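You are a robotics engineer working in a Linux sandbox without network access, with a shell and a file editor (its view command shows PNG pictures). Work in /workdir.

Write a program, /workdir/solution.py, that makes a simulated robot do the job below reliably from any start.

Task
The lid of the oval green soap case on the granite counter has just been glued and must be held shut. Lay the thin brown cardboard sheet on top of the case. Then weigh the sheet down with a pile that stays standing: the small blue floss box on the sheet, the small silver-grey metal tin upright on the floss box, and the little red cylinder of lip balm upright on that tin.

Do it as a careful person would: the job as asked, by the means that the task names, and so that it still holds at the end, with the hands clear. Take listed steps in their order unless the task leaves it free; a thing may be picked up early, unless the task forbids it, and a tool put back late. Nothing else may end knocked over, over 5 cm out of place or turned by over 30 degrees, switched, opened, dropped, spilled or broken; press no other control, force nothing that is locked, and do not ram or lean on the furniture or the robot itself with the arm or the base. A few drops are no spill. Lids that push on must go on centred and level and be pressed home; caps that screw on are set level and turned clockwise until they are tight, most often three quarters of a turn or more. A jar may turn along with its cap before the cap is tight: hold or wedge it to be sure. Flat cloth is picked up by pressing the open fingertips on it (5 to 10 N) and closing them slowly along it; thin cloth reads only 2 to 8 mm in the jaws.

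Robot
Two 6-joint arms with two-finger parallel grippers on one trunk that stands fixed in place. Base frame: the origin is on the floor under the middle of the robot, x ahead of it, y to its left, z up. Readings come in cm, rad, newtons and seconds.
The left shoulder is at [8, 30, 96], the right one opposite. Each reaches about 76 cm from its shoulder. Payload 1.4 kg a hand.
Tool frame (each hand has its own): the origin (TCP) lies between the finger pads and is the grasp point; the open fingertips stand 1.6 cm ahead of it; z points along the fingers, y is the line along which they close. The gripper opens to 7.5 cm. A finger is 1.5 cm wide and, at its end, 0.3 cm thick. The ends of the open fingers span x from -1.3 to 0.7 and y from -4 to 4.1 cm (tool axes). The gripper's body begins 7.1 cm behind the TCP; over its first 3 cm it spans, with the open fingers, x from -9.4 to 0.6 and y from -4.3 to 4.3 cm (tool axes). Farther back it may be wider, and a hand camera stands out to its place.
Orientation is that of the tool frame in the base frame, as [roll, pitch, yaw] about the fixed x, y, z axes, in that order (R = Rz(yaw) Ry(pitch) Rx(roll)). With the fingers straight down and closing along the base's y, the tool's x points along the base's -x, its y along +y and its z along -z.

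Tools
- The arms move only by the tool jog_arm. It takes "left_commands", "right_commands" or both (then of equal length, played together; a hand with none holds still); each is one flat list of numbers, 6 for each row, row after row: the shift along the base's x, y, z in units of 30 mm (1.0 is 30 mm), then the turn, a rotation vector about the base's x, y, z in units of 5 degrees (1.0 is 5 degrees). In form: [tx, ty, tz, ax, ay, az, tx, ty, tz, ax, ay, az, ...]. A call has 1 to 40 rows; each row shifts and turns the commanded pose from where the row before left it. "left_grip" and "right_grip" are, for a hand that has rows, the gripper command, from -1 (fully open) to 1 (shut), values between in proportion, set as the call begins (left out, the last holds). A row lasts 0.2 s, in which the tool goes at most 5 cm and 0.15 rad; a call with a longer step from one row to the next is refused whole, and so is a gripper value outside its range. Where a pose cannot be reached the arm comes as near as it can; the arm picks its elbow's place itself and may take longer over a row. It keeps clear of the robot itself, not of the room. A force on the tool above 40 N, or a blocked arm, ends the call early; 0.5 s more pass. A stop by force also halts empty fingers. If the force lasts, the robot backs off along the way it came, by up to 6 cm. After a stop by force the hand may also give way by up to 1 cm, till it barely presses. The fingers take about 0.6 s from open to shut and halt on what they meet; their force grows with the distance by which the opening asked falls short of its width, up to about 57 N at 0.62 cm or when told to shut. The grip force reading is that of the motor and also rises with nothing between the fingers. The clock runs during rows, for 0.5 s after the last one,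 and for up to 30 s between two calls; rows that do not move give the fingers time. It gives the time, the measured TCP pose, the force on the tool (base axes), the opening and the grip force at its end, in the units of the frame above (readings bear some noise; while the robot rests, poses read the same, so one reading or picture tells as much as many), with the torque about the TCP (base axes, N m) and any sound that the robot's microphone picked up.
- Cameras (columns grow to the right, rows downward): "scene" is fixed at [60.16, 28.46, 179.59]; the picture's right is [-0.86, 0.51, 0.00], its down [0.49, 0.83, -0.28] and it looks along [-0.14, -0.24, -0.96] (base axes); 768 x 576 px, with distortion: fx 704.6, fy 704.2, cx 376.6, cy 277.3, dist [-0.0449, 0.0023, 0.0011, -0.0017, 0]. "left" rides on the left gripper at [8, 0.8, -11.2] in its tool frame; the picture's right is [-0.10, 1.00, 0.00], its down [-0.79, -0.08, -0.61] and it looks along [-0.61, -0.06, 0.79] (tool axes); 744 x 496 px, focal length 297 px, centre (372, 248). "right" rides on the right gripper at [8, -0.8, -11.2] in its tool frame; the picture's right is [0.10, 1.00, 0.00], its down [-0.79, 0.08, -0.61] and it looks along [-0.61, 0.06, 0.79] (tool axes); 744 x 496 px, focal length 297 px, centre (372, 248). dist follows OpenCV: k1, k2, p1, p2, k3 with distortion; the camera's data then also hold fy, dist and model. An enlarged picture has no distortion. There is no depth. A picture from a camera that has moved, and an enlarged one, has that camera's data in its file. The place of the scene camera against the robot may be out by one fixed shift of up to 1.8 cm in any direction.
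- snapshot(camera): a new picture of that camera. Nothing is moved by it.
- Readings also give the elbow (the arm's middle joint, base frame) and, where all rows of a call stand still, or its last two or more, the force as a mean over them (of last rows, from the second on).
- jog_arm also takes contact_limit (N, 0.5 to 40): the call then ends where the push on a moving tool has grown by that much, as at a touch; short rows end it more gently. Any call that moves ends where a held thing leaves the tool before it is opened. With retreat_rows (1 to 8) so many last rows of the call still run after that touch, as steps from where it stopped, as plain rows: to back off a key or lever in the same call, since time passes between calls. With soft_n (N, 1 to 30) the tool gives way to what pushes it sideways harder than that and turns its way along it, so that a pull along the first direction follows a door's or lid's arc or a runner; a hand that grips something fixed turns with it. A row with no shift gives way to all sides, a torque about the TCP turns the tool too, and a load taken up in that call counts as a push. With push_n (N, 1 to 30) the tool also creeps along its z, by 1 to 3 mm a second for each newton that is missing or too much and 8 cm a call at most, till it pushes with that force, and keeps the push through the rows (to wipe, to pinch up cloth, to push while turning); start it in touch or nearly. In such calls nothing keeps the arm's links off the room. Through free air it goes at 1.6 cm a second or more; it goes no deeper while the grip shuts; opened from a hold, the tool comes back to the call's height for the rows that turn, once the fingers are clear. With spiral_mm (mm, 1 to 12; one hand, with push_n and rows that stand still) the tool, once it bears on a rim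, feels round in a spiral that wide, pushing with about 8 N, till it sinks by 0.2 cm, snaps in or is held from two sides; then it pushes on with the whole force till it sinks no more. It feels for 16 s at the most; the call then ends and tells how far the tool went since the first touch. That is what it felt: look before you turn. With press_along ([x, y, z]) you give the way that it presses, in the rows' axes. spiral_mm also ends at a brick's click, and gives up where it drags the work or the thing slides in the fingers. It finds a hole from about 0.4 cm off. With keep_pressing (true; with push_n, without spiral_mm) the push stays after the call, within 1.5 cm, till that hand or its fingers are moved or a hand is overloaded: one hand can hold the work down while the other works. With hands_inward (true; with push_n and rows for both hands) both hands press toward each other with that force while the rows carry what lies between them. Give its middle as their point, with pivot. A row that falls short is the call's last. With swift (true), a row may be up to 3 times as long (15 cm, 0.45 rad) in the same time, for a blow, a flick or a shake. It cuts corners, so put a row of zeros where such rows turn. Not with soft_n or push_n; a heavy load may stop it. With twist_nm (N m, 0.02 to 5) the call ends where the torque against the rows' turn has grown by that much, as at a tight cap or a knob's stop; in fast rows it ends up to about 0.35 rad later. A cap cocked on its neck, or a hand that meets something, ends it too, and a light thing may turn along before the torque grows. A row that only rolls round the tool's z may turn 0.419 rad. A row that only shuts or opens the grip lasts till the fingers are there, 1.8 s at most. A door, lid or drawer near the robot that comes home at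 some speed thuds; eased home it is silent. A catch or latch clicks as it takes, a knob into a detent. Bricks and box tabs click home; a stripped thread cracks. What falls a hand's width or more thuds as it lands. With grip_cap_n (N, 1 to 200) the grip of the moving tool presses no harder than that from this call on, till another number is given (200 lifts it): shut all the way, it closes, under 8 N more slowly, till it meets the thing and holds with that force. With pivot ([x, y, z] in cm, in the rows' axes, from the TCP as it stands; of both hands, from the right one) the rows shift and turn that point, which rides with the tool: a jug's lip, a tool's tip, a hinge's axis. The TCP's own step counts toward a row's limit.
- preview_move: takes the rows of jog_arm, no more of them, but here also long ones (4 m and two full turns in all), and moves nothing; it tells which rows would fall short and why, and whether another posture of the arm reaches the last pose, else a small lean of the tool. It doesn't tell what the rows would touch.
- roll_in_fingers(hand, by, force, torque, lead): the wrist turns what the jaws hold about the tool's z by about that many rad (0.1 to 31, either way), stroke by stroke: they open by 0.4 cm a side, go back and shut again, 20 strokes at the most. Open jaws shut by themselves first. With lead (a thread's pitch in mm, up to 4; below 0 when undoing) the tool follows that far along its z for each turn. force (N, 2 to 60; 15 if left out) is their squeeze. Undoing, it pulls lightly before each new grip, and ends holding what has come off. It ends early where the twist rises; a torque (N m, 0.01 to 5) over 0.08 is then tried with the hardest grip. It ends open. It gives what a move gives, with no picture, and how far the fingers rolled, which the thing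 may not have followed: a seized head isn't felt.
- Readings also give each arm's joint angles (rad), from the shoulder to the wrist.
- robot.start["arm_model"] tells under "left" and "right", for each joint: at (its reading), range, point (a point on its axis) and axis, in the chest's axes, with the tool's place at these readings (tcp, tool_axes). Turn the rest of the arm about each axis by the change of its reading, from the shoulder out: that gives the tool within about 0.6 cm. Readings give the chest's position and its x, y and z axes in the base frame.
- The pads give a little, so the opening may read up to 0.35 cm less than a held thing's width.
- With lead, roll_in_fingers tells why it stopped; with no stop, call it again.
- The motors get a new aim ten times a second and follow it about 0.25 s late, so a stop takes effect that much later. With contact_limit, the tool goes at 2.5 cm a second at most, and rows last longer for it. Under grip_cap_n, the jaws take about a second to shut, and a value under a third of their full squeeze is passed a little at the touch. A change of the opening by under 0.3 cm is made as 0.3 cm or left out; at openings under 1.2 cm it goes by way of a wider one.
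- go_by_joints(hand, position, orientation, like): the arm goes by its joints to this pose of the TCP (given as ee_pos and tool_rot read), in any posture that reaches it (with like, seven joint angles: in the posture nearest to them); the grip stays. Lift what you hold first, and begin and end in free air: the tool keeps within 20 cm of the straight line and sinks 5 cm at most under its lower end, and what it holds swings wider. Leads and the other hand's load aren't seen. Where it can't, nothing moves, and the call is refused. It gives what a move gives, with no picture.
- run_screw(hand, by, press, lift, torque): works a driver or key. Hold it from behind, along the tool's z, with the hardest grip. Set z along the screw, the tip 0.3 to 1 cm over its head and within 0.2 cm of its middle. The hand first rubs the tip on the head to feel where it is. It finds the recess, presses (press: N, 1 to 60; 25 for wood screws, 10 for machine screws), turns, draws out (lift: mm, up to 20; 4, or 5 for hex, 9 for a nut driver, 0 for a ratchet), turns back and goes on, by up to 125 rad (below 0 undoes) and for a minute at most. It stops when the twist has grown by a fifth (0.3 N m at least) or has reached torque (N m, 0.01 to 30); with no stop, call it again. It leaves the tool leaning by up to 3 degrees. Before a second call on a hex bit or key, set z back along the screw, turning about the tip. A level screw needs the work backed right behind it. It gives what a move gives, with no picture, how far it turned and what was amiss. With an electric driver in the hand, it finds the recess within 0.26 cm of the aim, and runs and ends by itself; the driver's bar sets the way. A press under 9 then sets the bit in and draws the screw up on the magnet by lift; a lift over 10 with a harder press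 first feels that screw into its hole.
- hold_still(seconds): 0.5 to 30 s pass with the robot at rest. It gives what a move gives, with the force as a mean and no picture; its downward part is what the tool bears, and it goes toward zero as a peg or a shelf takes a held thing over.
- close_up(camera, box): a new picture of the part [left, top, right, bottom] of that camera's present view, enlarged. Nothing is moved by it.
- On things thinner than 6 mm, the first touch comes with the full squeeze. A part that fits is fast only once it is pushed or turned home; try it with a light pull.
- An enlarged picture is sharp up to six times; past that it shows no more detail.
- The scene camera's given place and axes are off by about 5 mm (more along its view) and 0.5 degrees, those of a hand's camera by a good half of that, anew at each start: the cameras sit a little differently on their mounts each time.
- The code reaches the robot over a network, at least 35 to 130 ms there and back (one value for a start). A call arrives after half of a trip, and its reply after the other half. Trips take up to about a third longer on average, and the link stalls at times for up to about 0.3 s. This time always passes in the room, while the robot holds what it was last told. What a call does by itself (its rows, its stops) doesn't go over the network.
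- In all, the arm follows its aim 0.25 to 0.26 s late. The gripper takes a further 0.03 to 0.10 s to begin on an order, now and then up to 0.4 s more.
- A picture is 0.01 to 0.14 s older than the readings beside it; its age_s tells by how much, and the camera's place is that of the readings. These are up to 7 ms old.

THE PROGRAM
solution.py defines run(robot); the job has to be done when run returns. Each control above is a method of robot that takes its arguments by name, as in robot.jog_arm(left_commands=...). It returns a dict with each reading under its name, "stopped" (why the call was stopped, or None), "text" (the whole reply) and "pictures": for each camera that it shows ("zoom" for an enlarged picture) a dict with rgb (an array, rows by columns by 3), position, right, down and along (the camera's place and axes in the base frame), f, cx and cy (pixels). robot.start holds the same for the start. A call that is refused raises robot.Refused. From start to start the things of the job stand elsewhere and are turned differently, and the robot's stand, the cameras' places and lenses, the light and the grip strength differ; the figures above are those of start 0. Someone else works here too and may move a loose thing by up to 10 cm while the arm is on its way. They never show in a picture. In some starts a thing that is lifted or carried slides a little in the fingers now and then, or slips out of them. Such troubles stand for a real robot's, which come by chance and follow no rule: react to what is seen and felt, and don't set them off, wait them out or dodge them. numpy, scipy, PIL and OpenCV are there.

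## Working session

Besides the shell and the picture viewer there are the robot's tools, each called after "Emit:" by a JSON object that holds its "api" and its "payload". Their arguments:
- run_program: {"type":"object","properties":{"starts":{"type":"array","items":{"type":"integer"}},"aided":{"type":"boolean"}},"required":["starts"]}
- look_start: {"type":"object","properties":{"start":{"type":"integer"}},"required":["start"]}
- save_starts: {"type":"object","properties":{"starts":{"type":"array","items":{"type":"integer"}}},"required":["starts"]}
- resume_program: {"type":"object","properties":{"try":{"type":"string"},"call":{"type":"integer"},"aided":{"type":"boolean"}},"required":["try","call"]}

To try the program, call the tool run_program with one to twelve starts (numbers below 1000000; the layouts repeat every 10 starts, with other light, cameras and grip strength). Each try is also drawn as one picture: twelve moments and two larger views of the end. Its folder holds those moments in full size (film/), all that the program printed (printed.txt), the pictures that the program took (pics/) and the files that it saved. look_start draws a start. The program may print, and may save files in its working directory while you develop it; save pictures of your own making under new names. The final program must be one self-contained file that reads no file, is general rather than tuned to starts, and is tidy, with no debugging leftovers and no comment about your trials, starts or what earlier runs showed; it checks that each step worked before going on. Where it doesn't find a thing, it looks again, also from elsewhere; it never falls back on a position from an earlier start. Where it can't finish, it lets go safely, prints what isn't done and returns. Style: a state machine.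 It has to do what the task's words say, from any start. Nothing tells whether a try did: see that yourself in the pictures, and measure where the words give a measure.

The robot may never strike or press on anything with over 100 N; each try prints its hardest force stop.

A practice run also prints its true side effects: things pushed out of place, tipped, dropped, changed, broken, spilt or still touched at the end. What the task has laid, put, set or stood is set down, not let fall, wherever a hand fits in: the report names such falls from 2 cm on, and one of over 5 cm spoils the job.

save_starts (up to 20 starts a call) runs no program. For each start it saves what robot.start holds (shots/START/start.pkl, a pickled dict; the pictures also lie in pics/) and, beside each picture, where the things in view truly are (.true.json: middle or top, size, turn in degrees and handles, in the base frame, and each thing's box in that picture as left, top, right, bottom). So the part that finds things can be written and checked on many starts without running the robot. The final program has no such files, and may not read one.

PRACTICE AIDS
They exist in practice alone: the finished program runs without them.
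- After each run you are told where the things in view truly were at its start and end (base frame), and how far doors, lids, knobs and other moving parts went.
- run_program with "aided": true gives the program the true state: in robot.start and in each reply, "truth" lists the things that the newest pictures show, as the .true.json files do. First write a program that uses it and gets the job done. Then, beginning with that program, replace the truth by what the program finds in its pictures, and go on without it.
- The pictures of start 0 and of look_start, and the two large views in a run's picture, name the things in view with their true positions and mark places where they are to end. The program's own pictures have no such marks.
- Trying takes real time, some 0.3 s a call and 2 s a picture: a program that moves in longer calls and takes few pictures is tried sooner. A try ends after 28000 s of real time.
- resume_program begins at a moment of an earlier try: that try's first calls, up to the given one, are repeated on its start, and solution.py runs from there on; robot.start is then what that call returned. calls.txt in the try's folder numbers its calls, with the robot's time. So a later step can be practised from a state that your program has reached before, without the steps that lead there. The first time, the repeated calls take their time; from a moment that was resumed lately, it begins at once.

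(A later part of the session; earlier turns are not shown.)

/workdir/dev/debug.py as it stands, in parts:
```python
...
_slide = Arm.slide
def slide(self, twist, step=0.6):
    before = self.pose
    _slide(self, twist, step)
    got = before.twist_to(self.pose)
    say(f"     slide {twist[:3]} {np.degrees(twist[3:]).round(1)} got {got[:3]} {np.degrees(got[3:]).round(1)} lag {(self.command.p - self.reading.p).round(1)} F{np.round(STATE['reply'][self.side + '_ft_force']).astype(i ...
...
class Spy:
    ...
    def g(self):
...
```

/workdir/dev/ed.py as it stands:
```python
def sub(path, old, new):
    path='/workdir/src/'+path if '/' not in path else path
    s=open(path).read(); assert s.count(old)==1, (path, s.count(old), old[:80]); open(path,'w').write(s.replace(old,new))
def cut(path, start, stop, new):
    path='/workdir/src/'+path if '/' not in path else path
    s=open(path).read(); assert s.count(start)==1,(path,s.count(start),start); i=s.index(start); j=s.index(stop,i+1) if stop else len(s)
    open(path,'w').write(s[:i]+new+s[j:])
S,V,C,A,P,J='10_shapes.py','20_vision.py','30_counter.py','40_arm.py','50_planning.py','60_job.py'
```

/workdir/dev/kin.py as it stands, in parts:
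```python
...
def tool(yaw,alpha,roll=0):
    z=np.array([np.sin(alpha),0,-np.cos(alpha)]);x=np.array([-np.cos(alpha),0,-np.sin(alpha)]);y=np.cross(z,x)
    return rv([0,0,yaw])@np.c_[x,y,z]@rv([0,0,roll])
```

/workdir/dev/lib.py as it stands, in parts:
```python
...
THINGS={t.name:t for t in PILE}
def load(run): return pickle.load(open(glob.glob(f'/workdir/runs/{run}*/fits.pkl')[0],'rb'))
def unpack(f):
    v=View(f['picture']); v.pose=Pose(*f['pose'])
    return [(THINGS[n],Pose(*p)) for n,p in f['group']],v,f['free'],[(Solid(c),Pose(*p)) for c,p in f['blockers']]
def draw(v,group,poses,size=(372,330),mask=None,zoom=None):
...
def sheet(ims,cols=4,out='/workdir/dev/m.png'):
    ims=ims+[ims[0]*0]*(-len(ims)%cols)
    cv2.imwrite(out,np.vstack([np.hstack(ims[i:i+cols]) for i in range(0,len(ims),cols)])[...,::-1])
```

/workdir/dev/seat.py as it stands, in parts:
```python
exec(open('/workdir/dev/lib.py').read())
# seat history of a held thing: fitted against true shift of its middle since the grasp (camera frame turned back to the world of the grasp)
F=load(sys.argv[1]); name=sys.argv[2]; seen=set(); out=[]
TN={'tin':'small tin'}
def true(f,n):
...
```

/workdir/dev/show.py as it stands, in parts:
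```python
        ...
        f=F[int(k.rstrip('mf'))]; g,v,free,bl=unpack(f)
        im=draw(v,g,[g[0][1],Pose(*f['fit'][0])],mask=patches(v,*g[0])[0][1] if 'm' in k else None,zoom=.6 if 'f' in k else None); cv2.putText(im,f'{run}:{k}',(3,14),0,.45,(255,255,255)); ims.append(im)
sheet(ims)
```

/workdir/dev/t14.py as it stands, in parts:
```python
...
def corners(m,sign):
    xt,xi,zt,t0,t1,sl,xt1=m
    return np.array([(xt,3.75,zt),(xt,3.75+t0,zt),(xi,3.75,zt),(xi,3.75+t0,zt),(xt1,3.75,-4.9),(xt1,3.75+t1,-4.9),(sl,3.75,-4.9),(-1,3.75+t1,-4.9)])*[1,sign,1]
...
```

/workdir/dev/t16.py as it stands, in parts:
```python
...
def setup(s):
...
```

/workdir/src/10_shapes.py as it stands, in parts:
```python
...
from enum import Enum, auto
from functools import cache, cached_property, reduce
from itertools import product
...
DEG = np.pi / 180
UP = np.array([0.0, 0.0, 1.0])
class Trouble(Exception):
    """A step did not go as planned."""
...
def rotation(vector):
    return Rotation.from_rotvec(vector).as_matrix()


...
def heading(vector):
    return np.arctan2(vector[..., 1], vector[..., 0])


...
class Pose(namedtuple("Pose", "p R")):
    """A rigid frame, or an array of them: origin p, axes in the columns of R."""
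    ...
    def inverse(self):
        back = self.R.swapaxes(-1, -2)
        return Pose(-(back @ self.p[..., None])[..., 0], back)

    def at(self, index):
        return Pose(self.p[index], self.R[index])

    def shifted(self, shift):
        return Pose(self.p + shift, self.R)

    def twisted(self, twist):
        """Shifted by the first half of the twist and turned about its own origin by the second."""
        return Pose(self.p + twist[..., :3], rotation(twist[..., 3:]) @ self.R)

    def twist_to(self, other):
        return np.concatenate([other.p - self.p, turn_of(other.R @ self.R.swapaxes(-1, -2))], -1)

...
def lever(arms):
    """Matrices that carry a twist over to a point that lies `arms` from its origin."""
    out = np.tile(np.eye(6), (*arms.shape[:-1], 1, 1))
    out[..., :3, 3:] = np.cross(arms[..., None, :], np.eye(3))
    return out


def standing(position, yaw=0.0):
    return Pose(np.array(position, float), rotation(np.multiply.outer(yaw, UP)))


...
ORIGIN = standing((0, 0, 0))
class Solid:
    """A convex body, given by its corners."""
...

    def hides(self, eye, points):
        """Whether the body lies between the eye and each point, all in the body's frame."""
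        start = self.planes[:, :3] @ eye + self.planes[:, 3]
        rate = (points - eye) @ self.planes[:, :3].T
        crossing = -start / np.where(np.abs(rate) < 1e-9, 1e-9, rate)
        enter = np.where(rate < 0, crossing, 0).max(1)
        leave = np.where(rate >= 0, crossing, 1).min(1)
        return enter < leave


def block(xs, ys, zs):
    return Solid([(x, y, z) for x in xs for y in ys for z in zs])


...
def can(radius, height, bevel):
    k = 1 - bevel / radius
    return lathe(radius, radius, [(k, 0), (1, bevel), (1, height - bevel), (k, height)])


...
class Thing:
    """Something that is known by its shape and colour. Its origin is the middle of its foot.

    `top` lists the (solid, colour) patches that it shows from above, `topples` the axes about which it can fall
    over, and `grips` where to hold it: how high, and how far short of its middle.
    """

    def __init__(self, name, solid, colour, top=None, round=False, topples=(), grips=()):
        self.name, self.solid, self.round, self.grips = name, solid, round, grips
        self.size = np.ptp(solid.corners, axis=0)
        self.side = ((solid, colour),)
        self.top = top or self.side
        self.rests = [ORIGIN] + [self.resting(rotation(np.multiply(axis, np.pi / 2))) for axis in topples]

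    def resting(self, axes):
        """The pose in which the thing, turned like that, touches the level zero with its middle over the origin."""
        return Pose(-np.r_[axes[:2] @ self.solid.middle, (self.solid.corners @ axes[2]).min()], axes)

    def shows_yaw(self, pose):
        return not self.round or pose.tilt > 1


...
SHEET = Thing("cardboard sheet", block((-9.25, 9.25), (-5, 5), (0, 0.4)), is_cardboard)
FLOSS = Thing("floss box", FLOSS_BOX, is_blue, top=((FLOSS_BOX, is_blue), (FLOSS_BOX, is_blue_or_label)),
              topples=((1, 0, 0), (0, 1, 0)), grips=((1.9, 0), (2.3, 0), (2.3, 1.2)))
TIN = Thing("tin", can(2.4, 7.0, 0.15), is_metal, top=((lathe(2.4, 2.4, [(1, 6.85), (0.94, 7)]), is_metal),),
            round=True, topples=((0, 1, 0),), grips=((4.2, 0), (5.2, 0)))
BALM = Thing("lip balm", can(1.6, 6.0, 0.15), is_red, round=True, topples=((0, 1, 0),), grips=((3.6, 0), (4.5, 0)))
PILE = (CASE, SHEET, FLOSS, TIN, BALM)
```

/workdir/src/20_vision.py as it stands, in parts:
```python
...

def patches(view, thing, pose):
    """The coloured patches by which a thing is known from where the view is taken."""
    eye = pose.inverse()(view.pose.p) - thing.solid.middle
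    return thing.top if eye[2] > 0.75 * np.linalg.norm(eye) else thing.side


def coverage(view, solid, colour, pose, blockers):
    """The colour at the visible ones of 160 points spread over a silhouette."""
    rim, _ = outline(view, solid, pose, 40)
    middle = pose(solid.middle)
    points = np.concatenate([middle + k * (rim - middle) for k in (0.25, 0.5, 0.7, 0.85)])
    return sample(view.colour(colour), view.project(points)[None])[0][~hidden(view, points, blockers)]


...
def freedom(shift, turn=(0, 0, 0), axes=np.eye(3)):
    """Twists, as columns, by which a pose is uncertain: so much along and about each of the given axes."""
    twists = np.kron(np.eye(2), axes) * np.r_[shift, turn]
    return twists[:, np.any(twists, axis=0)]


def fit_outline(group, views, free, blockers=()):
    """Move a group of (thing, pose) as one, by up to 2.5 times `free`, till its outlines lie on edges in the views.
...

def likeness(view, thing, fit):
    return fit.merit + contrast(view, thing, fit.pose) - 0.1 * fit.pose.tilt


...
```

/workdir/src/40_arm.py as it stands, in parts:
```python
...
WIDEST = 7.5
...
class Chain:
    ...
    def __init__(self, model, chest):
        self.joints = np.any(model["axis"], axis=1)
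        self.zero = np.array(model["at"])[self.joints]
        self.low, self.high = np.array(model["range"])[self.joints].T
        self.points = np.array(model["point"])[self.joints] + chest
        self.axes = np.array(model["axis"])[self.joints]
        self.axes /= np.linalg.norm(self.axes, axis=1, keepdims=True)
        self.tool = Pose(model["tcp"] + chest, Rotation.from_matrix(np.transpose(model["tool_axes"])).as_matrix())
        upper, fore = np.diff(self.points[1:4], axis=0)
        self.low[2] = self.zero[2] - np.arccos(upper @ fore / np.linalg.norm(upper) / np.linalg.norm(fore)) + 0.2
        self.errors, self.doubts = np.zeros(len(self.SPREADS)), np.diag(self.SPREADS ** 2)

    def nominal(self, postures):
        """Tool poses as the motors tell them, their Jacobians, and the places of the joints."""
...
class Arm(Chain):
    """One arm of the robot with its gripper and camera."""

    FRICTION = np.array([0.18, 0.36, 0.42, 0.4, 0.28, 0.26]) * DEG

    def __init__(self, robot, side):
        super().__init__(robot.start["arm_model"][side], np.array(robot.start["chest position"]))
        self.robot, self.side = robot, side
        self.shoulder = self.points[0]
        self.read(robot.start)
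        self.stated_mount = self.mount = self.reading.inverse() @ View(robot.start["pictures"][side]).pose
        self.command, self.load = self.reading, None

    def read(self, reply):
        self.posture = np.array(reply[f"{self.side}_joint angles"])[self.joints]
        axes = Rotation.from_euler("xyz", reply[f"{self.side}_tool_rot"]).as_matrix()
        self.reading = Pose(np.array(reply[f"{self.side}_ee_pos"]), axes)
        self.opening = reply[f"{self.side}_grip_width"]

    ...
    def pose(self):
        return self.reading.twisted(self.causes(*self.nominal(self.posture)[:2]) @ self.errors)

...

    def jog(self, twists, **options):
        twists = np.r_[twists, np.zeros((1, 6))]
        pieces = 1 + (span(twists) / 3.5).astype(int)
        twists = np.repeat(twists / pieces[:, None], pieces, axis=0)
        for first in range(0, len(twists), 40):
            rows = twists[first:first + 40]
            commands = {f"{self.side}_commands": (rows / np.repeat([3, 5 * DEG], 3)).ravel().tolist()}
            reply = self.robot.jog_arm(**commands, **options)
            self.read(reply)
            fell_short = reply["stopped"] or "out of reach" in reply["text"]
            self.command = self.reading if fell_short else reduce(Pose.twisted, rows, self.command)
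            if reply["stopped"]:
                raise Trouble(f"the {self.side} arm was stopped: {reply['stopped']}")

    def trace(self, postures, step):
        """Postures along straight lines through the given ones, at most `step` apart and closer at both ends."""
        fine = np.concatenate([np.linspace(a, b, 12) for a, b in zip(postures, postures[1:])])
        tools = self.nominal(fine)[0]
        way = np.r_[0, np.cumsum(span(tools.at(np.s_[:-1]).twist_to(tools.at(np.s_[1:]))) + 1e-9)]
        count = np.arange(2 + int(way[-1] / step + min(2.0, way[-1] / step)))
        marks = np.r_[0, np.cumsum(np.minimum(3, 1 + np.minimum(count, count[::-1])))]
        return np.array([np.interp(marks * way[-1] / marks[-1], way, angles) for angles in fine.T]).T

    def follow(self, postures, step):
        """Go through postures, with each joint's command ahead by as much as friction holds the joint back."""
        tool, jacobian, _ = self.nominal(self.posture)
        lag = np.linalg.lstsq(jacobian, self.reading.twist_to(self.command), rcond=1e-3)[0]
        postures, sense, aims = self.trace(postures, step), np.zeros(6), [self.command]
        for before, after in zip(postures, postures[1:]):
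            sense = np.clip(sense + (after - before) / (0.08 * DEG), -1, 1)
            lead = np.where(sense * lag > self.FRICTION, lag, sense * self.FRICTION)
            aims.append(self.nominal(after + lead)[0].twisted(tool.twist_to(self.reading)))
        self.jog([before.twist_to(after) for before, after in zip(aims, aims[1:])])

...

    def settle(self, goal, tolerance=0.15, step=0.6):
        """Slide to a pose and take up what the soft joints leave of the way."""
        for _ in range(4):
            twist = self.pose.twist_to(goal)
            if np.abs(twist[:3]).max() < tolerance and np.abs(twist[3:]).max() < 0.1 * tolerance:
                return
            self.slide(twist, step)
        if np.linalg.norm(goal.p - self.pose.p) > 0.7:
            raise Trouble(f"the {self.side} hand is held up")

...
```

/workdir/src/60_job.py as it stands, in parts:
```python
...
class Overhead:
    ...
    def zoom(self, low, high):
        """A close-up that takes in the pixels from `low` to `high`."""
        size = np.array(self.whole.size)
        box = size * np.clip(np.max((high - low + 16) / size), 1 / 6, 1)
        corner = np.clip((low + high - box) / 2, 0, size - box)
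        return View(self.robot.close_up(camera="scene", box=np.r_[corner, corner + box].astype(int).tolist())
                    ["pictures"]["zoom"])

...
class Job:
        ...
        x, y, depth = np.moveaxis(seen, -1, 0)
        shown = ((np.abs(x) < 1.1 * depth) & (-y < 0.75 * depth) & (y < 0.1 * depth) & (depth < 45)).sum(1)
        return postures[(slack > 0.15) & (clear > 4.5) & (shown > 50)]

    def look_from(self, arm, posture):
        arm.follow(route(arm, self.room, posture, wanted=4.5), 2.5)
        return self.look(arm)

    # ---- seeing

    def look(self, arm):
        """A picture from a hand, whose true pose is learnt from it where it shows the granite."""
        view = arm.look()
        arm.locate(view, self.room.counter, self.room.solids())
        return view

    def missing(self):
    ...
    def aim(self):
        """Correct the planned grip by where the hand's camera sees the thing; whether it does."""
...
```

View /workdir/dev/m.png

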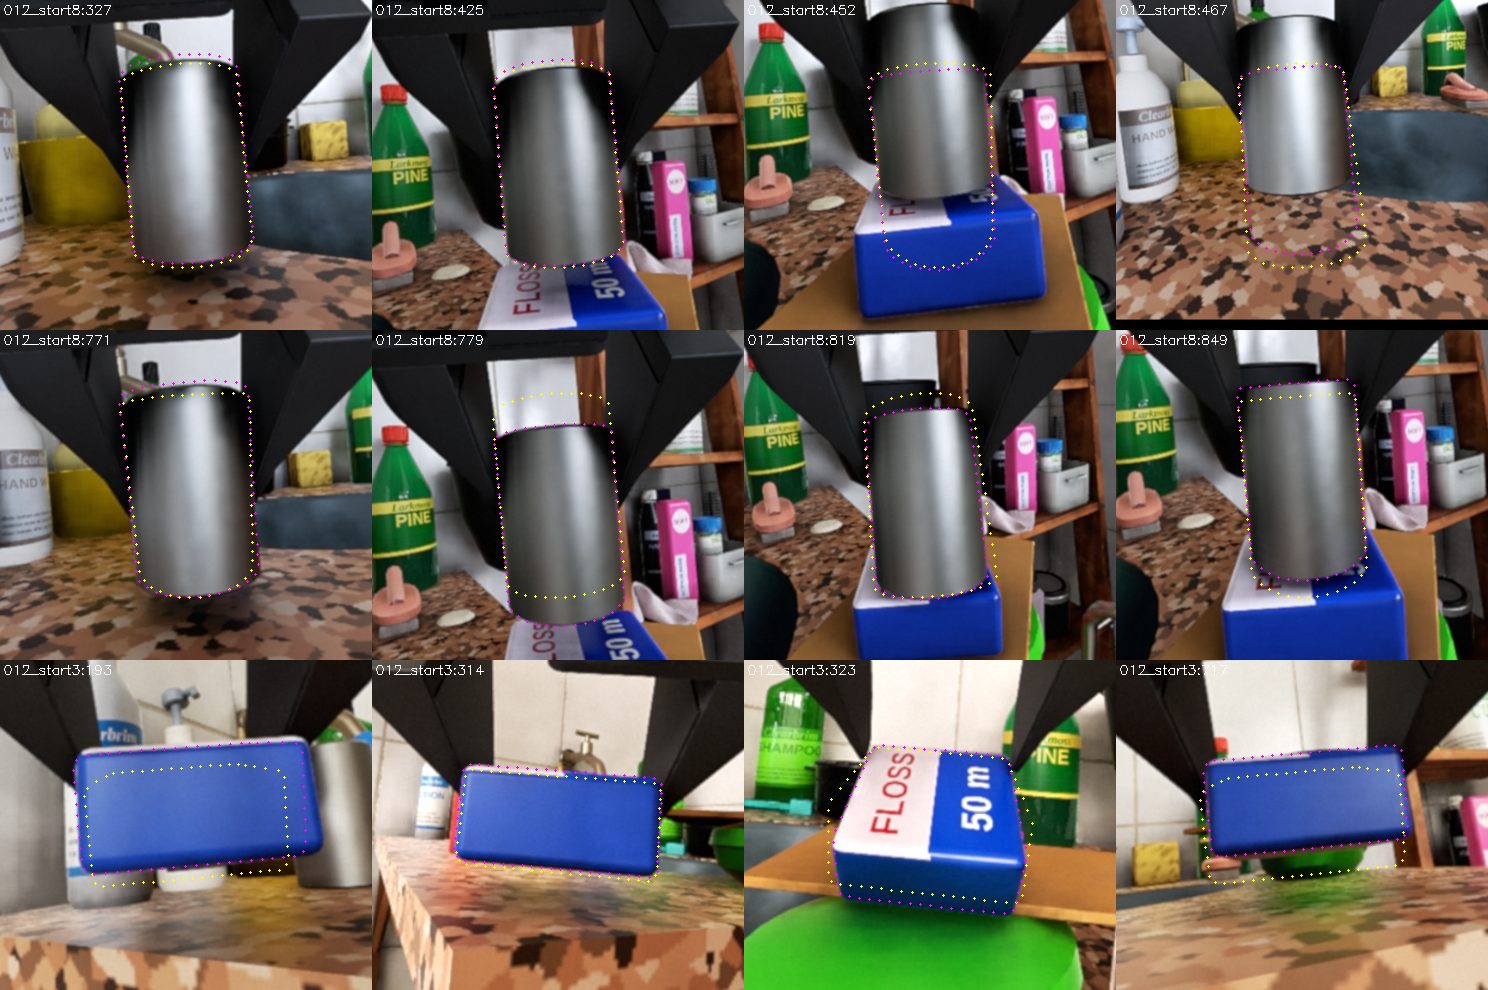

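```bash
cd /workdir
python3 - <<'EOF'
exec(open('/workdir/dev/ed.py').read())
sub(A,'''    FRICTION = np.array([0.18, 0.36, 0.42, 0.4, 0.28, 0.26]) * DEG
''','''    FRICTION = np.array([0.17, 0.3, 0.38, 0.33, 0.24, 0.23]) * DEG
''')
sub(A,'''        self.command, self.load = self.reading, None
''','''        self.aim, self.lead, self.load = self.posture, np.zeros(6), None
''')
cut(A,'    def jog(self, twists','    def trace(','''    def jog(self, aims, **options):
        """Give the joints one aim after the other."""
        for first in range(0, len(aims), 39):
            part = aims[first:first + 39]
            tools = self.nominal(np.r_[[self.aim], part, part[-1:]])[0]
            rows = tools.at(np.s_[:-1]).twist_to(tools.at(np.s_[1:])) / np.repeat([3, 5 * DEG], 3)
            reply = self.robot.jog_arm(**{f"{self.side}_commands": rows.ravel().tolist()}, **options)
            self.read(reply)
            self.aim = part[-1]
            if reply["stopped"] or "out of reach" in reply["text"]:
                self.aim, self.lead = self.posture, np.zeros(6)
                if "left the tool" in reply["text"]:
                    self.load = None
                raise Trouble(f"the {self.side} arm was stopped: {reply['stopped'] or 'out of reach'}")

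''')
cut(A,'    def follow(self','    def slide(','''    def follow(self, postures, step):
        """Go through postures, with each joint's aim ahead by as much as friction holds the joint back."""
        aims = [self.aim]
        for change in np.diff(self.trace(postures, step), axis=0):
            lead = np.clip(self.lead + 6 * change, -self.FRICTION, self.FRICTION)
            aims.append(np.clip(aims[-1] + change + lead - self.lead, self.low - 0.03, self.high + 0.03))
            self.lead = lead
        self.jog(np.array(aims[1:]))

''')
cut(A,'    def settle(self','    # ---- seeing','''    def settle(self, goal, tolerance=0.2):
        """Slide to a pose and take up what the soft joints leave of the way."""
        for _ in range(5):
            twist = self.pose.twist_to(goal)
            if np.abs(twist[:3]).max() < tolerance and np.abs(twist[3:]).max() < 0.1 * tolerance:
                return
            self.slide(twist)
        if np.linalg.norm(goal.p - self.pose.p) > tolerance + 0.6:
            raise Trouble(f"the {self.side} hand is held up")

    def lower(self, goal):
        """Sink to a pose, or till the tool stays behind because its load is borne."""
        shortfall = 0.0
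        for _ in range(8):
            twist, height = self.pose.twist_to(goal), self.pose.p[2]
            if twist[2] > -0.03 or shortfall > 0.7:
                return
            steer, sink = 0.6 * (twist[2] < -0.5), 0.15 - 0.6 * twist[2]
            self.slide(np.r_[steer * twist[:2], -sink, steer * twist[3:]], 0.3)
            sunk = height - self.pose.p[2]
            shortfall = shortfall + sink - sunk if sunk < 0.4 * sink else 0.0

    def open(self, opening=WIDEST):
        self.jog(self.aim[None], **{f"{self.side}_grip": float(np.clip(1 - 2 * opening / WIDEST, -1, 1))})

    def shut(self, force):
        self.jog(np.tile(self.aim, (6, 1)), grip_cap_n=force, **{f"{self.side}_grip": 1.0})

''')
sub(S,'from functools import cache, cached_property, reduce','from functools import cache, cached_property')
EOF
grep -n "reduce(" src/*.py | head; python3 - <<'EOF'
exec(open('/workdir/dev/t16.py').read())
arms,room,S=setup(0); a=arms[0]; print(np.degrees(a.low),np.degrees(a.high)); d=pickle.load(open('/workdir/shots/0/start.pkl','rb')); print(np.degrees(d['arm_model']['left']['range']))
print(d['text'][:1500] if 'text' in d else d.keys())
EOF
```

```text
src/50_planning.py:32:        return np.minimum.reduce([wall, clutter, slab, self.PLINTH.distance(points)])
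src/50_planning.py:79:        from_edge = np.minimum.reduce([spots[:, 0] - counter.front, spots[:, 1] - counter.right,
src/50_planning.py:81:        from_others = np.minimum.reduce([self.from_things(spots + 2 * UP, [thing], 15.0), counter.left - spots[:, 1],
[-148.   -88.    25.2  -88.     2.  -118. ] [173. 118. 175.  88. 178. 118.]
[[-148.  173.]
 [ -88.  118.]
 [   0.    0.]
 [   2.  175.]
 [ -88.   88.]
 [   2.  178.]
 [-118.  118.]]
clock: 0.0
left_ee_pos: [39.62, 30.08, 88.47]
left_tool_rot: [3.134, -0.006, 3.134]
left_ft_force: [-0.1, 0.3, 0.2]
left_ft_torque: [-0.01, -0.01, 0.04]
left_grip_width: 7.49
left_gripper_force: 0.1
left_joint angles: [0.002, 0.468, 0.0, 1.627, 1.051, 1.578, -0.005]
left_elbow: [19.92, 30.0, 119.59]
right_ee_pos: [39.81, -30.05, 88.47]
right_tool_rot: [3.138, 0.005, -3.141]
right_ft_force: [-1.0, -0.4, 0.0]
right_ft_torque: [0.04, 0.0, 0.0]
right_grip_width: 7.49
right_gripper_force: 0.1
right_joint angles: [-0.003, 0.466, 0.0, 1.628, 1.042, 1.567, -0.003]
right_elbow: [19.89, -30.01, 119.61]
chest position: [0.0, 0.0, 95.99]
chest axes: [[1.0, 0.0, 0.0], [0.0, 1.0, 0.0], [0.0, 0.0, 1.0]]
```

```bash
cd /workdir && python3 - <<'EOF'
exec(open('/workdir/dev/ed.py').read())
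sub(A,'''        self.low, self.high = np.array(model["range"])[self.joints].T
''','''        self.low, self.high = (np.array(model["range"])[self.joints] + [0.03, -0.03]).T
''')
sub(A,"np.linalg.norm(fore)) + 0.2","np.linalg.norm(fore)) + 0.3")
exec(open('/workdir/dev/lib.py').read())
F=load('012_start3')
for k in list(range(150,204))+list(range(690,727)):
    f=F[k]
    if f['group'][0][0]!='floss box' or f['kind']=='scene': continue
    t=[t for t in f['truth'] if t['name']=='floss box'][0]; P=Pose(*f['fit'][0]); G=Pose(*f['group'][0][1])
    print(k,f['state'],f['kind'],f['free'].shape[1],'true',t['centre'],t['yaw'],t['tilt'],t['foot_top_z'],'guess',G(FLOSS.solid.middle),f'{np.degrees(G.tilt):.0f}','fit',P(FLOSS.solid.middle),f"{np.degrees(heading(P.R[:,0])):.0f} {np.degrees(P.tilt):.0f} e{f['fit'][1]:.2f}",'cam',f['pose'][0])
EOF
```

```text
159 reach hand 4 true [45.7, 36.5, 87.5] 131.0 0 [86.0, 89.0] guess [47.91 37.32 86.  ] 0 fit [48.53 38.02 85.93] 131 0 e0.75 cam [32.53 24.78 86.91]
170 reach hand 4 true [45.7, 36.5, 87.5] 131.0 0 [86.0, 89.0] guess [48.53 38.02 85.93] 0 fit [48.33 37.96 86.11] 131 0 e0.75 cam [35.43 27.42 85.66]
181 grasp hand 4 true [45.7, 36.5, 87.5] 131.0 0 [86.0, 89.0] guess [48.33 37.96 86.11] 0 fit [48.63 38.67 86.54] 132 0 e0.61 cam [37.62 29.71 84.21]
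191 grasp hand 6 true [45.3, 36.6, 89.3] 133.0 0 [87.7, 90.8] guess [48.57 38.61 88.32] 0 fit [47.88 37.94 87.9 ] 132 2 e0.62 cam [38.21 30.3  86.56]
192 grasp hand 6 true [45.3, 36.6, 89.3] 133.0 0 [87.7, 90.8] guess [48.57 38.61 88.32] 0 fit [47.88 37.94 87.9 ] 132 2 e0.62 cam [38.21 30.3  86.56]
193 grasp hand 6 true [45.3, 36.6, 89.3] 133.0 0 [87.7, 90.8] guess [48.8  38.82 88.31] 17 fit [47.73 37.79 88.73] 132 18 e0.67 cam [38.21 30.3  86.56]
194 grasp hand 6 true [45.3, 36.6, 89.3] 133.0 0 [87.7, 90.8] guess [48.35 38.41 88.42] 18 fit [48.64 38.61 88.04] 132 6 e0.57 cam [38.21 30.3  86.56]
195 grasp hand 6 true [45.3, 36.6, 89.3] 133.0 0 [87.7, 90.8] guess [48.57 38.61 87.12] 0 fit [47.56 37.5  87.45] 132 10 e0.54 cam [38.21 30.3  86.56]
196 grasp hand 6 true [45.3, 36.6, 89.3] 133.0 0 [87.7, 90.8] guess [48.8  38.82 87.11] 17 fit [48.31 38.5  87.2 ] 132 12 e0.11 cam [38.21 30.3  86.56]
197 grasp hand 6 true [45.3, 36.6, 89.3] 133.0 0 [87.7, 90.8] guess [48.35 38.41 87.22] 18 fit [47.94 38.03 87.9 ] 132 3 e0.59 cam [38.21 30.3  86.56]
198 grasp hand 6 true [45.3, 36.6, 89.3] 133.0 0 [87.7, 90.8] guess [48.57 38.61 85.92] 0 fit [48.65 38.69 85.37] 132 2 e0.34 cam [38.21 30.3  86.56]
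199 grasp hand 6 true [45.3, 36.6, 89.3] 133.0 0 [87.7, 90.8] guess [48.8  38.82 85.91] 17 fit [48.54 38.7  86.31] 132 14 e0.09 cam [38.21 30.3  86.56]
200 grasp hand 6 true [45.3, 36.6, 89.3] 133.0 0 [87.7, 90.8] guess [48.35 38.41 86.02] 18 fit [48.07 38.24 86.58] 132 15 e0.07 cam [38.21 30.3  86.56]
201 align hand 6 true [65.6, 0.3, 95.0] 47.0 2 [93.4, 96.6] guess [68.31  0.41 93.88] 0 fit [68.09  0.51 93.82] 45 1 e0.65 cam [60.18  9.59 92.06]
202 align hand 6 true [65.6, 0.3, 95.0] 47.0 2 [93.4, 96.6] guess [68.31  0.41 93.88] 0 fit [68.09  0.51 93.82] 45 1 e0.65 cam [60.18  9.59 92.06]
203 align hand 6 true [65.6, 0.3, 95.0] 47.0 2 [93.4, 96.6] guess [68.65  0.06 93.62] 17 fit [68.07  0.61 94.69] 46 20 e0.79 cam [60.18  9.59 92.06]
696 reach hand 4 true [50.4, 5.4, 87.5] -12.0 0 [86.0, 89.0] guess [52.75  5.8  86.04] 0 fit [52.73  5.91 86.09] -12 0 e0.74 cam [36.27  9.73 85.68]
707 grasp hand 4 true [50.4, 5.4, 87.5] -12.0 0 [86.0, 89.0] guess [52.73  5.91 86.09] 0 fit [52.59  5.96 85.97] -15 0 e0.41 cam [39.72  9.3  84.2 ]
715 grasp hand 6 true [50.2, 5.7, 89.2] -12.0 1 [87.6, 90.7] guess [52.43  6.34 87.76] 0 fit [52.34  6.2  87.5 ] -15 5 e0.50 cam [39.64 10.42 85.96]
716 grasp hand 6 true [50.2, 5.7, 89.2] -12.0 1 [87.6, 90.7] guess [52.43  6.34 87.76] 0 fit [52.34  6.2  87.5 ] -15 5 e0.50 cam [39.64 10.42 85.96]
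717 grasp hand 6 true [50.2, 5.7, 89.2] -12.0 1 [87.6, 90.7] guess [52.69  6.27 87.79] 17 fit [52.5   6.16 88.55] -15 16 e0.72 cam [39.64 10.42 85.96]
718 grasp hand 6 true [50.2, 5.7, 89.2] -12.0 1 [87.6, 90.7] guess [52.18  6.41 87.82] 18 fit [52.34  6.21 87.28] -15 12 e0.52 cam [39.64 10.42 85.96]
719 grasp hand 6 true [50.2, 5.7, 89.2] -12.0 1 [87.6, 90.7] guess [52.43  6.34 86.56] 0 fit [52.34  6.2  87.49] -15 5 e0.51 cam [39.64 10.42 85.96]
720 grasp hand 6 true [50.2, 5.7, 89.2] -12.0 1 [87.6, 90.7] guess [52.69  6.27 86.59] 17 fit [52.4   6.16 87.98] -15 26 e0.40 cam [39.64 10.42 85.96]
721 grasp hand 6 true [50.2, 5.7, 89.2] -12.0 1 [87.6, 90.7] guess [52.18  6.41 86.62] 18 fit [52.32  6.21 87.27] -15 12 e0.51 cam [39.64 10.42 85.96]
722 grasp hand 6 true [50.2, 5.7, 89.2] -12.0 1 [87.6, 90.7] guess [52.43  6.34 85.36] 0 fit [51.88  6.5  85.03] -15 2 e0.37 cam [39.64 10.42 85.96]
723 grasp hand 6 true [50.2, 5.7, 89.2] -12.0 1 [87.6, 90.7] guess [52.69  6.27 85.39] 17 fit [52.74  6.24 85.16] -15 8 e0.27 cam [39.64 10.42 85.96]
724 grasp hand 6 true [50.2, 5.7, 89.2] -12.0 1 [87.6, 90.7] guess [52.18  6.41 85.42] 18 fit [51.75  6.52 84.64] -15 11 e0.35 cam [39.64 10.42 85.96]
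725 align hand 6 true [48.3, 8.5, 90.6] -13.0 1 [89.1, 92.2] guess [50.65  9.05 89.97] 17 fit [50.57  9.05 89.96] -16 16 e0.76 cam [37.87 13.48 87.28]
```

```bash
cd /workdir && python3 - <<'EOF'
exec(open('/workdir/dev/ed.py').read())
sub(S,'''    def hides(self, eye, points):''','''    def near_side(self, eye):
        """The part of the body that is spanned by the sides which an eye, in the body's frame, looks at."""
        planes = self.hull.equations
        seen = (planes[:, :3] @ eye + planes[:, 3] > 0) & (np.abs(planes[:, 2]) < 0.9)
        return Solid(self.corners[np.unique(self.hull.simplices[seen])])

    def hides(self, eye, points):''')
cut(V,'def patches(','def coverage(','''def patches(view, thing, pose):
    """The coloured patches by which a thing is known from where the view is taken."""
    eye = pose.inverse()(view.pose.p)
    height, away = eye[2] - thing.size[2] / 2, np.hypot(*eye[:2])
    if height > 1.13 * away:
        return thing.top
    grazed = thing.glossy and away > thing.solid.radius and abs(height) < thing.size[2] / 2 + 0.25 * away
    return ((thing.solid.near_side(eye) if grazed else thing.solid, thing.colour),)


''')
cut(S,'''    `top` lists''','''    def resting(''','''    `top` lists the (solid, colour) patches that it shows from above, `topples` the axes about which it can fall
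    over, and `grips` where to hold it: how high, and how far short of its middle. The top and the foot of a
    `glossy` thing only mirror their surroundings when they are seen at a grazing angle.
    """

    def __init__(self, name, solid, colour, top=None, glossy=False, round=False, topples=(), grips=()):
        self.name, self.solid, self.colour = name, solid, colour
        self.glossy, self.round, self.grips = glossy, round, grips
        self.size = np.ptp(solid.corners, axis=0)
        self.top = top or ((solid, colour),)
        self.rests = [ORIGIN] + [self.resting(rotation(np.multiply(axis, np.pi / 2))) for axis in topples]

''')
sub(S,"              topples=((1, 0, 0), (0, 1, 0)),","              glossy=True, topples=((1, 0, 0), (0, 1, 0)),")
sub(S,"            round=True, topples=((0, 1, 0),), grips=((4.2, 0), (5.2, 0)))","            glossy=True, round=True, topples=((0, 1, 0),), grips=((4.2, 0), (5.2, 0)))")
sub(S,'''BALM = Thing("lip balm", can(1.6, 6.0, 0.15), is_red, round=True,''','''BALM = Thing("lip balm", can(1.6, 6.0, 0.15), is_red,
             glossy=True, round=True,''')
sub(V,'''def likeness(''','''def fit_load(view, thing, tool, seat, blockers):
    """Fit a thing in the fingers: about where it sat, unless it has clearly slid down or tipped."""
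    pose = tool @ seat
    if thing is SHEET:
        free, slips = freedom((0.5, 0, 0.5), (0, 0.05, 0), tool.R), tool.R[:, 2]
    else:
        free, slips = freedom((0.25, 0.07, 0.25), (0.005, 0.02, 0.005), tool.R), -UP
    free = lever(pose.p - tool.p) @ free
    fit = fit_outline([(thing, pose)], [view], free, blockers)
    merit = fit.merit + 0.05
    for way, turn in product((0.8, 1.7, 2.6, 0), (0, -0.2, 0.2, -0.45, 0.45)):
        price = 0.04 * way + 0.4 * abs(turn)
        if merit + price < 1.3:
            guess = tool.twisted(np.r_[way * slips, turn * tool.R[:, 1]]) @ seat
            other = fit_outline([(thing, guess)], [view], free, blockers)
            if other.merit - price > merit:
                fit, merit = other, other.merit - price
    return fit


def likeness(''')
EOF
cat > dev/t23.py <<'EOF'
exec(open('/workdir/dev/lib.py').read())
# in-hand tracker benchmark on recorded aided runs: args run:thing ...
TN={'tin':'small tin'}
def true(f,n):
    for t in f['truth'] or []:
        if t['name']==TN.get(n,n): return t
ims=[]
for a in sys.argv[1:]:
  run,name=a.split(':'); F=load(run); seen=set(); out=[]; cnt=0
  for k,f in enumerate(F):
    n=f['group'][0][0]
    if not n.startswith(name): continue
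    th=THINGS[n]
    if f['kind']=='zoom' and true(f,n) and f['fit'][1]>.5 and true(f,n)['foot_top_z'][0]<86.1: zoom=Pose(*f['fit'][0]); off=zoom(th.solid.middle)-true(f,n)['centre']
    if f['kind']!='hand' or f['free'].shape[1]!=6 or id(f['picture']) in seen or not true(f,n): continue
    seen.add(id(f['picture'])); g,v,free,bl=unpack(f); tool=Pose((bl[0][1].p+bl[1][1].p)/2,bl[0][1].R); t=true(f,n); tc=np.array(t['centre'])+off
    if f['state']=='grasp':
        P=standing((0,0,0),heading(g[0][1].R[:,0])); seat=tool.inverse()@P.shifted(tc-P(th.solid.middle)); seat=seat.shifted((0,-seat(th.solid.middle)[1],0)); out.append('\n'); cnt=0
    cnt+=1
    if cnt>9: continue
    t0=time.time(); before=tool@seat; fit=fit_load(v,th,tool,seat,bl)
    if fit.good: seat=tool.inverse()@fit.pose
    e=fit.pose(th.solid.middle)-tc
    out.append(f"#{k} z{e[2]:.1f} h{np.hypot(*e[:2]):.1f} t{np.degrees(fit.pose.tilt):.0f}/{t['tilt']} e{fit.edge:.2f} c{fit.colour:.1f} {time.time()-t0:.0f}s|")
    if (abs(e[2])>.5 or np.hypot(*e[:2])>.7 or abs(np.degrees(fit.pose.tilt)-t['tilt'])>8 or not fit.good) and len(ims)<12:
        im=draw(v,g,[before,fit.pose]); cv2.putText(im,f'{run}:{k}',(3,14),0,.45,(255,255,255)); ims.append(im)
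  print(a,''.join(out).replace('0.','.').replace(' 0s',''))
if ims: sheet(ims)
EOF
python3 dev/t23.py 012_start3:floss 012_start8:tin 012_start8:floss 011_start8:floss 011_start8:tin 011_start1:floss 011_start1:tin
```

```text
012_start3:floss 
#191 z.0 h.6 t0/0 e.71 c1.0|#201 z.3 h.7 t1/2 e.86 c1.0|#220 z.0 h.7 t1/1 e.86 c1.0|#229 z.0 h.7 t3/1 e.84 c1.0|#238 z-.0 h.7 t2/1 e.86 c1.0|#247 z-.0 h.8 t2/0 e.85 c1.0|#256 z-.2 h.4 t1/1 e.74 c1.0|
#314 z.1 h.1 t0/1 e.76 c1.0|#315 z-.5 h.7 t0/37 e.38 c.7 1s|#384 z-.1 h.2 t11/10 e.81 c.6 1s|#392 z-.0 h.2 t1/1 e.94 c.6|#400 z-.1 h.1 t2/1 e.82 c.6|#408 z-.1 h.1 t0/1 e.84 c.6|#416 z-.1 h.1 t1/0 e.84 c.7|
#617 z.1 h.2 t0/1 e.75 c1.0|
#715 z.0 h.1 t1/1 e.63 c1.0|#725 z-.0 h.3 t2/1 e.69 c1.0|#734 z-.1 h.2 t4/1 e.74 c1.0|#743 z-.1 h.2 t4/0 e.74 c1.0|#752 z-.3 h.1 t2/2 e.52 c.8 1s|
#819 z.0 h.2 t2/0 e.72 c1.0|#829 z.0 h.4 t1/5 e.65 c1.0|#839 z-.0 h.3 t1/5 e.66 c1.0|#858 z-.2 h.4 t19/14 e.61 c1.0|#876 z-.2 h.4 t22/16 e.56 c1.0 1s|#885 z-.3 h.3 t20/14 e.59 c1.0|#894 z-.3 h.2 t18/13 e.54 c1.0 1s|#912 z-.3 h.1 t13/7 e.45 c1.0 1s|#961 z-.2 h.5 t19/13 e.54 c.9 1s|
#1516 z.1 h.3 t2/0 e.66 c1.0|#1526 z-.1 h.1 t3/1 e.70 c1.0|#1544 z-.1 h.2 t1/2 e.71 c1.0|#1553 z-.2 h.3 t4/1 e.75 c1.0|#1562 z-.3 h.3 t1/3 e.53 c.8 1s|
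#1629 z.1 h.3 t0/1 e.72 c1.0|
012_start8:tin 
#326 z.3 h.2 t1/1 e.60 c.8 1s|#336 z.2 h.3 t2/0 e.70 c.9|#347 z.3 h.2 t2/3 e.68 c.8|#367 z.3 h.2 t0/1 e.65 c.9|#387 z-.0 h.3 t3/1 e.68 c.8|#413 z.2 h.2 t5/4 e.79 c.9|#424 z.3 h.2 t1/2 e.51 c.9 1s|#444 z.3 h.1 t1/0 e.64 c.8|#464 z.2 h.3 t8/8 e.66 c.7 1s|
#607 z.2 h.2 t0/2 e.64 c.8 1s|#617 z.1 h.3 t1/2 e.71 c.9|#634 z.2 h.3 t9/5 e.78 c1.0|#654 z.1 h.2 t1/3 e.69 c.9|#664 z.2 h.2 t1/3 e.66 c.9|#683 z.2 h.1 t0/3 e.56 c.9 1s|#702 z.0 h.2 t2/1 e.64 c.9|
#769 z.2 h.2 t0/2 e.64 c.8 1s|#779 z.1 h.3 t1/0 e.72 c.9|#796 z.2 h.1 t1/3 e.74 c.9|#816 z.3 h.3 t7/10 e.59 c.9 1s|#835 z.3 h.1 t1/4 e.76 c.9|#845 z.3 h.1 t1/2 e.68 c1.0|#864 z.2 h.0 t2/1 e.65 c1.0|
012_start8:floss 
#228 z.1 h.1 t1/1 e.89 c1.0|#229 z.1 h.2 t0/2 e.72 c1.0|#239 z.0 h.2 t2/0 e.73 c1.0|#249 z.1 h.2 t1/0 e.73 c1.0|#259 z-.2 h.2 t1/0 e.68 c.9|
011_start8:floss 
#179 z.2 h.0 t0/1 e.79 c1.0|#188 z.1 h.3 t6/6 e.91 c.8|#198 z-.1 h.3 t6/2 e.75 c.8|#208 z-.2 h.2 t5/1 e.68 c1.0 1s|#218 z-.1 h.2 t5/1 e.67 c1.0|#228 z-.3 h.2 t2/0 e.72 c.9|
011_start8:tin 
011_start1:floss 
#271 z.5 h3.5 t1/1 e.84 c1.0|#280 z.6 h3.4 t3/1 e.82 c1.0|#290 z.7 h3.4 t2/0 e.84 c1.0|#300 z.7 h3.4 t0/2 e.84 c1.0|#310 z.8 h3.4 t4/2 e.84 c1.0|#320 z.7 h3.5 t3/1 e.83 c1.0|
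011_start1:tin 
#179 z.2 h.2 t1/1 e.58 c.7 1s|#188 z.2 h.3 t0/1 e.75 c.9|#197 z.2 h.2 t0/0 e.80 c.9|#206 z.3 h.2 t0/0 e.74 c.9|#215 z-.2 h.3 t1/0 e.52 c.9 1s|
```

```bash
cd /workdir && python3 - <<'EOF'
exec(open('/workdir/dev/ed.py').read())
cut(V,'def fit_load(','def likeness(','''def fit_load(view, thing, tool, seat, blockers):
    """Fit a thing in the fingers: about where it sat, unless it has clearly slid down or tipped."""
    pose = tool @ seat
    down = tool.R[:, 2] if thing is SHEET else -UP

    def fit_from(way, turn, play):
        guess = tool.twisted(np.r_[way * down, turn * tool.R[:, 1]]) @ seat
        free = freedom((0.3, 0.07, 0.3), (0.005, play, 0.005), tool.R)
        return fit_outline([(thing, guess)], [view], lever(guess.p - tool.p) @ free, blockers)

    def worth(fit):
        change = pose.twist_to(fit.pose)
        return fit.merit - 0.04 * np.linalg.norm(change[:3]) - 0.3 * np.linalg.norm(change[3:])

    stayed = fit_from(0, 0, 0.04 if thing is SHEET else 0.02)
    if stayed.merit > 1.3:
        return stayed
    moved = max((fit_from(way, turn, 0.05) for way, turn in product((0, 0.9, 1.8, 2.7), (0, -0.25, 0.25, -0.55, 0.55))),
                key=worth)
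    return moved if worth(moved) > worth(stayed) + 0.06 else stayed


''')
EOF
python3 dev/t23.py 012_start3:floss 012_start8:tin 011_start8:floss | cut -c1-330
cat > dev/t24.py <<'EOF'
exec(open('/workdir/dev/lib.py').read())
# aim fits, redone with the counter as a blocker: error against the truth
TN={'tin':'small tin'}
def true(f,n):
    for t in f['truth'] or []:
        if t['name']==TN.get(n,n): return t
for a in sys.argv[1:]:
  run,name=a.split(':'); F=load(run); C=pickle.load(open(glob.glob(f'/workdir/runs/{run}*/counter.pkl')[0],'rb')); out=[]
  slab=(block((0,90),(0,90),(-3,0)),standing((C['front'],C['right'],C['z'])))
  for k,f in enumerate(F):
    n=f['group'][0][0]
    if not n.startswith(name) or not true(f,n): continue
    th=THINGS[n]
    if f['kind']=='zoom' and f['fit'][1]>.5 and true(f,n)['foot_top_z'][0]<86.1: zoom=Pose(*f['fit'][0]); off=zoom(th.solid.middle)-true(f,n)['centre']; out.append('\n') if out and out[-1]!='\n' else 0
    if f['kind']!='hand' or f['state'] not in('reach','grasp') or f['free'].shape[1]==6: continue
    g,v,free,bl=unpack(f); tc=np.array(true(f,n)['centre'])+off
    if np.linalg.norm(v.pose.p-tc)>19: continue
    fit=fit_outline(g,[v],free,bl+[slab]*int(v.pose.p[2]<C['z']+.5)); e=fit.pose(th.solid.middle)-tc; o=Pose(*f['fit'][0])(th.solid.middle)-tc
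    out.append(f"#{k}{f['state'][0]} cz{v.pose.p[2]-C['z']:.1f} old{o.round(1)} e{f['fit'][1]:.2f} new{e.round(1)} e{fit.edge:.2f}|")
  print(a,''.join(out).replace('0.','.').replace('  ',' '))
EOF
python3 dev/t24.py 012_start3:floss 012_start8:tin 012_start8:floss
```

```text
012_start3:floss 
#191 z.0 h.6 t0/0 e.69 c1.0 1s|#201 z.3 h.7 t1/2 e.86 c1.0|#220 z.0 h.7 t1/1 e.86 c1.0|#229 z.0 h.7 t3/1 e.84 c1.0|#238 z-.0 h.7 t2/1 e.86 c1.0|#247 z-.0 h.8 t2/0 e.86 c1.0|#256 z-.2 h.4 t1/1 e.74 c1.0 1s|
#314 z.1 h.1 t0/1 e.76 c1.0 1s|#315 z.1 h.2 t34/37 e.81 c.6 1s|#384 z-.0 h.2 t11/10 e.84 c.6 1s|#392 z-.0 h.2 t1/1 e.94 c.6 1s|#400 z-.1 h.1 t2/1 e.82 c.6 1s|#408 z-.1 h.1 t0/1 e.84 c.6 1s|#416 z-.1 h.2 t0/0 e.91 c.7 1s|
#617 z.1 h.2 t0/1 e.76 c1.0 1s|
#715 z.0 h.1 t1/1 e.61 c1.0 1s|#725 z-.0 h.3 t2/1 e.70 c1.0 1s|#734 z-.1 h.2 t4/1 e.74 c1.0 1s|#743 z-.1 h.2 t4/0 e.74 c1.0 1s|#752 z-.3 h.1 t2/2 e.52 c.8 1s|
#819 z-.2 h.3 t7/0 e.79 c1.0 1s|#829 z-.2 h.4 t3/5 e.69 c1.0 1s|#839 z-.1 h.3 t3/5 e.67 c1.0 1s|#858 z-.3 h.4 t22/14 e.66 c1.0 1s|#876 z-.3 h.4 t24/16 e.57 c1.0 1s|#885 z-.4 h.4 t22/14 e.60 c1.0 1s|#894 z-.4 h.2 t20/13 e.57 c1.0 1s|#912 z-.3 h.1 t14/7 e.48 c1.0 1s|#961 z-.3 h.5 t20/13 e.54 c.9 1s|
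#1516 z.1 h.3 t1/0 e.66 c1.0 1s|#1526 z-.1 h.1 t3/1 e.71 c1.0 1s|#1544 z-.1 h.2 t1/2 e.70 c1.0 1s|#1553 z-.2 h.3 t3/1 e.74 c1.0 1s|#1562 z-.3 h.3 t1/3 e.53 c.8 1s|
#1629 z.1 h.3 t0/1 e.73 c1.0 1s|
012_start8:tin 
#326 z.3 h.2 t0/1 e.58 c.8 1s|#336 z.2 h.3 t2/0 e.71 c.9 1s|#347 z.3 h.2 t2/3 e.65 c.8 1s|#367 z.3 h.2 t0/1 e.66 c.9 1s|#387 z.2 h.2 t2/1 e.70 c.8 1s|#413 z.2 h.2 t4/4 e.77 c.9 1s|#424 z.3 h.2 t2/2 e.56 c.9 1s|#444 z.3 h.1 t0/0 e.63 c.8 1s|#464 z.1 h.3 t8/8 e.66 c.7 1s|
#607 z.2 h.2 t0/2 e.64 c.8 1s|#617 z.1 h.3 t1/2 e.71 c.9 1s|#634 z.2 h.3 t8/5 e.81 c1.0 1s|#654 z.1 h.2 t0/3 e.72 c.9 1s|#664 z.1 h.2 t0/3 e.67 c.9 1s|#683 z.2 h.1 t1/3 e.55 c.9 1s|#702 z.0 h.1 t2/1 e.66 c.9 1s|
#769 z.2 h.2 t0/2 e.63 c.8 1s|#779 z.1 h.3 t1/0 e.72 c.9 1s|#796 z.2 h.2 t1/3 e.75 c.9 1s|#816 z.3 h.3 t7/10 e.58 c.9 1s|#835 z.3 h.1 t1/4 e.75 c.9 1s|#845 z.2 h.1 t0/2 e.71 c1.0 1s|#864 z.2 h.0 t1/1 e.66 c1.0 1s|
011_start8:floss 
#179 z.2 h.0 t0/1 e.71 c1.0 1s|#188 z.1 h.3 t6/6 e.95 c.8 1s|#198 z.2 h.3 t5/2 e.69 c.8 1s|#208 z-.0 h.2 t1/1 e.71 c.8 1s|#218 z.0 h.2 t1/1 e.78 c1.0 1s|#228 z-.1 h.2 t2/0 e.74 c.9 1s|
012_start3:floss #170r cz1.1 old[.6 .8 .1] e.75 new[.6 .8 .1] e.75|#181g cz-.3 old[.9 1.5 .5] e.61 new[.4 .8 .2] e.59|
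#296r cz3.0 old[-.1 .3 . ] e.74 new[-.1 .3 . ] e.74|#307g cz1.0 old[-.2 .2 . ] e.62 new[-.2 .2 . ] e.62|
#452r cz5.6 old[. . .] e.00 new[. . .] e.00|#463r cz5.1 old[. . .] e.00 new[. . .] e.00|#474g cz4.6 old[. . .] e.00 new[. . .] e.00|
#598r cz2.8 old[ .2 -.  . ] e.57 new[ .2 -.  . ] e.57|#609g cz.9 old[ .1 -.  . ] e.67 new[ .1 -.  . ] e.67|
#696r cz1.1 old[.2 .1 . ] e.74 new[.2 .1 . ] e.74|#707g cz-.4 old[ .1 .1 -.1] e.41 new[ .1 .1 -.1] e.67|
#801r cz1.2 old[.1 .3 . ] e.80 new[.1 .3 . ] e.80|#812g cz-.6 old[-.1 .3 -.1] e.49 new[-.1 .3 -.1] e.81|
#1498r cz1.0 old[.1 .3 . ] e.79 new[.1 .3 . ] e.79|#1509g cz-.4 old[-.2 .2 -.1] e.46 new[-.2 .2 -.1] e.76|
#1611r cz1.2 old[.1 .2 . ] e.80 new[.1 .2 . ] e.80|#1622g cz-.4 old[ 1.5 -1.  .6] e.47 new[-.2 .2 -.1] e.69|

012_start8:tin #305r cz6.3 old[ .1 -.2 . ] e.61 new[ .1 -.2 . ] e.61|#316g cz3.9 old[ . -.1 .1] e.81 new[ . -.1 .1] e.81|
#589r cz6.1 old[ .1 -.1 -. ] e.71 new[ .1 -.1 -. ] e.71|#600g cz3.9 old[ .1 -.  . ] e.80 new[ .1 -.  . ] e.80|
#751r cz6.3 old[ .1 -.1 . ] e.73 new[ .1 -.1 . ] e.73|#762g cz3.9 old[ . -. .] e.79 new[ . -. .] e.79|
012_start8:floss #207r cz5.7 old[ .2 -.2 . ] e.94 new[ .1 -.2 .1] e.71|#218g cz3.3 old[ .1 -.1 .1] e.76 new[ .1 -.1 .1] e.64|
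```

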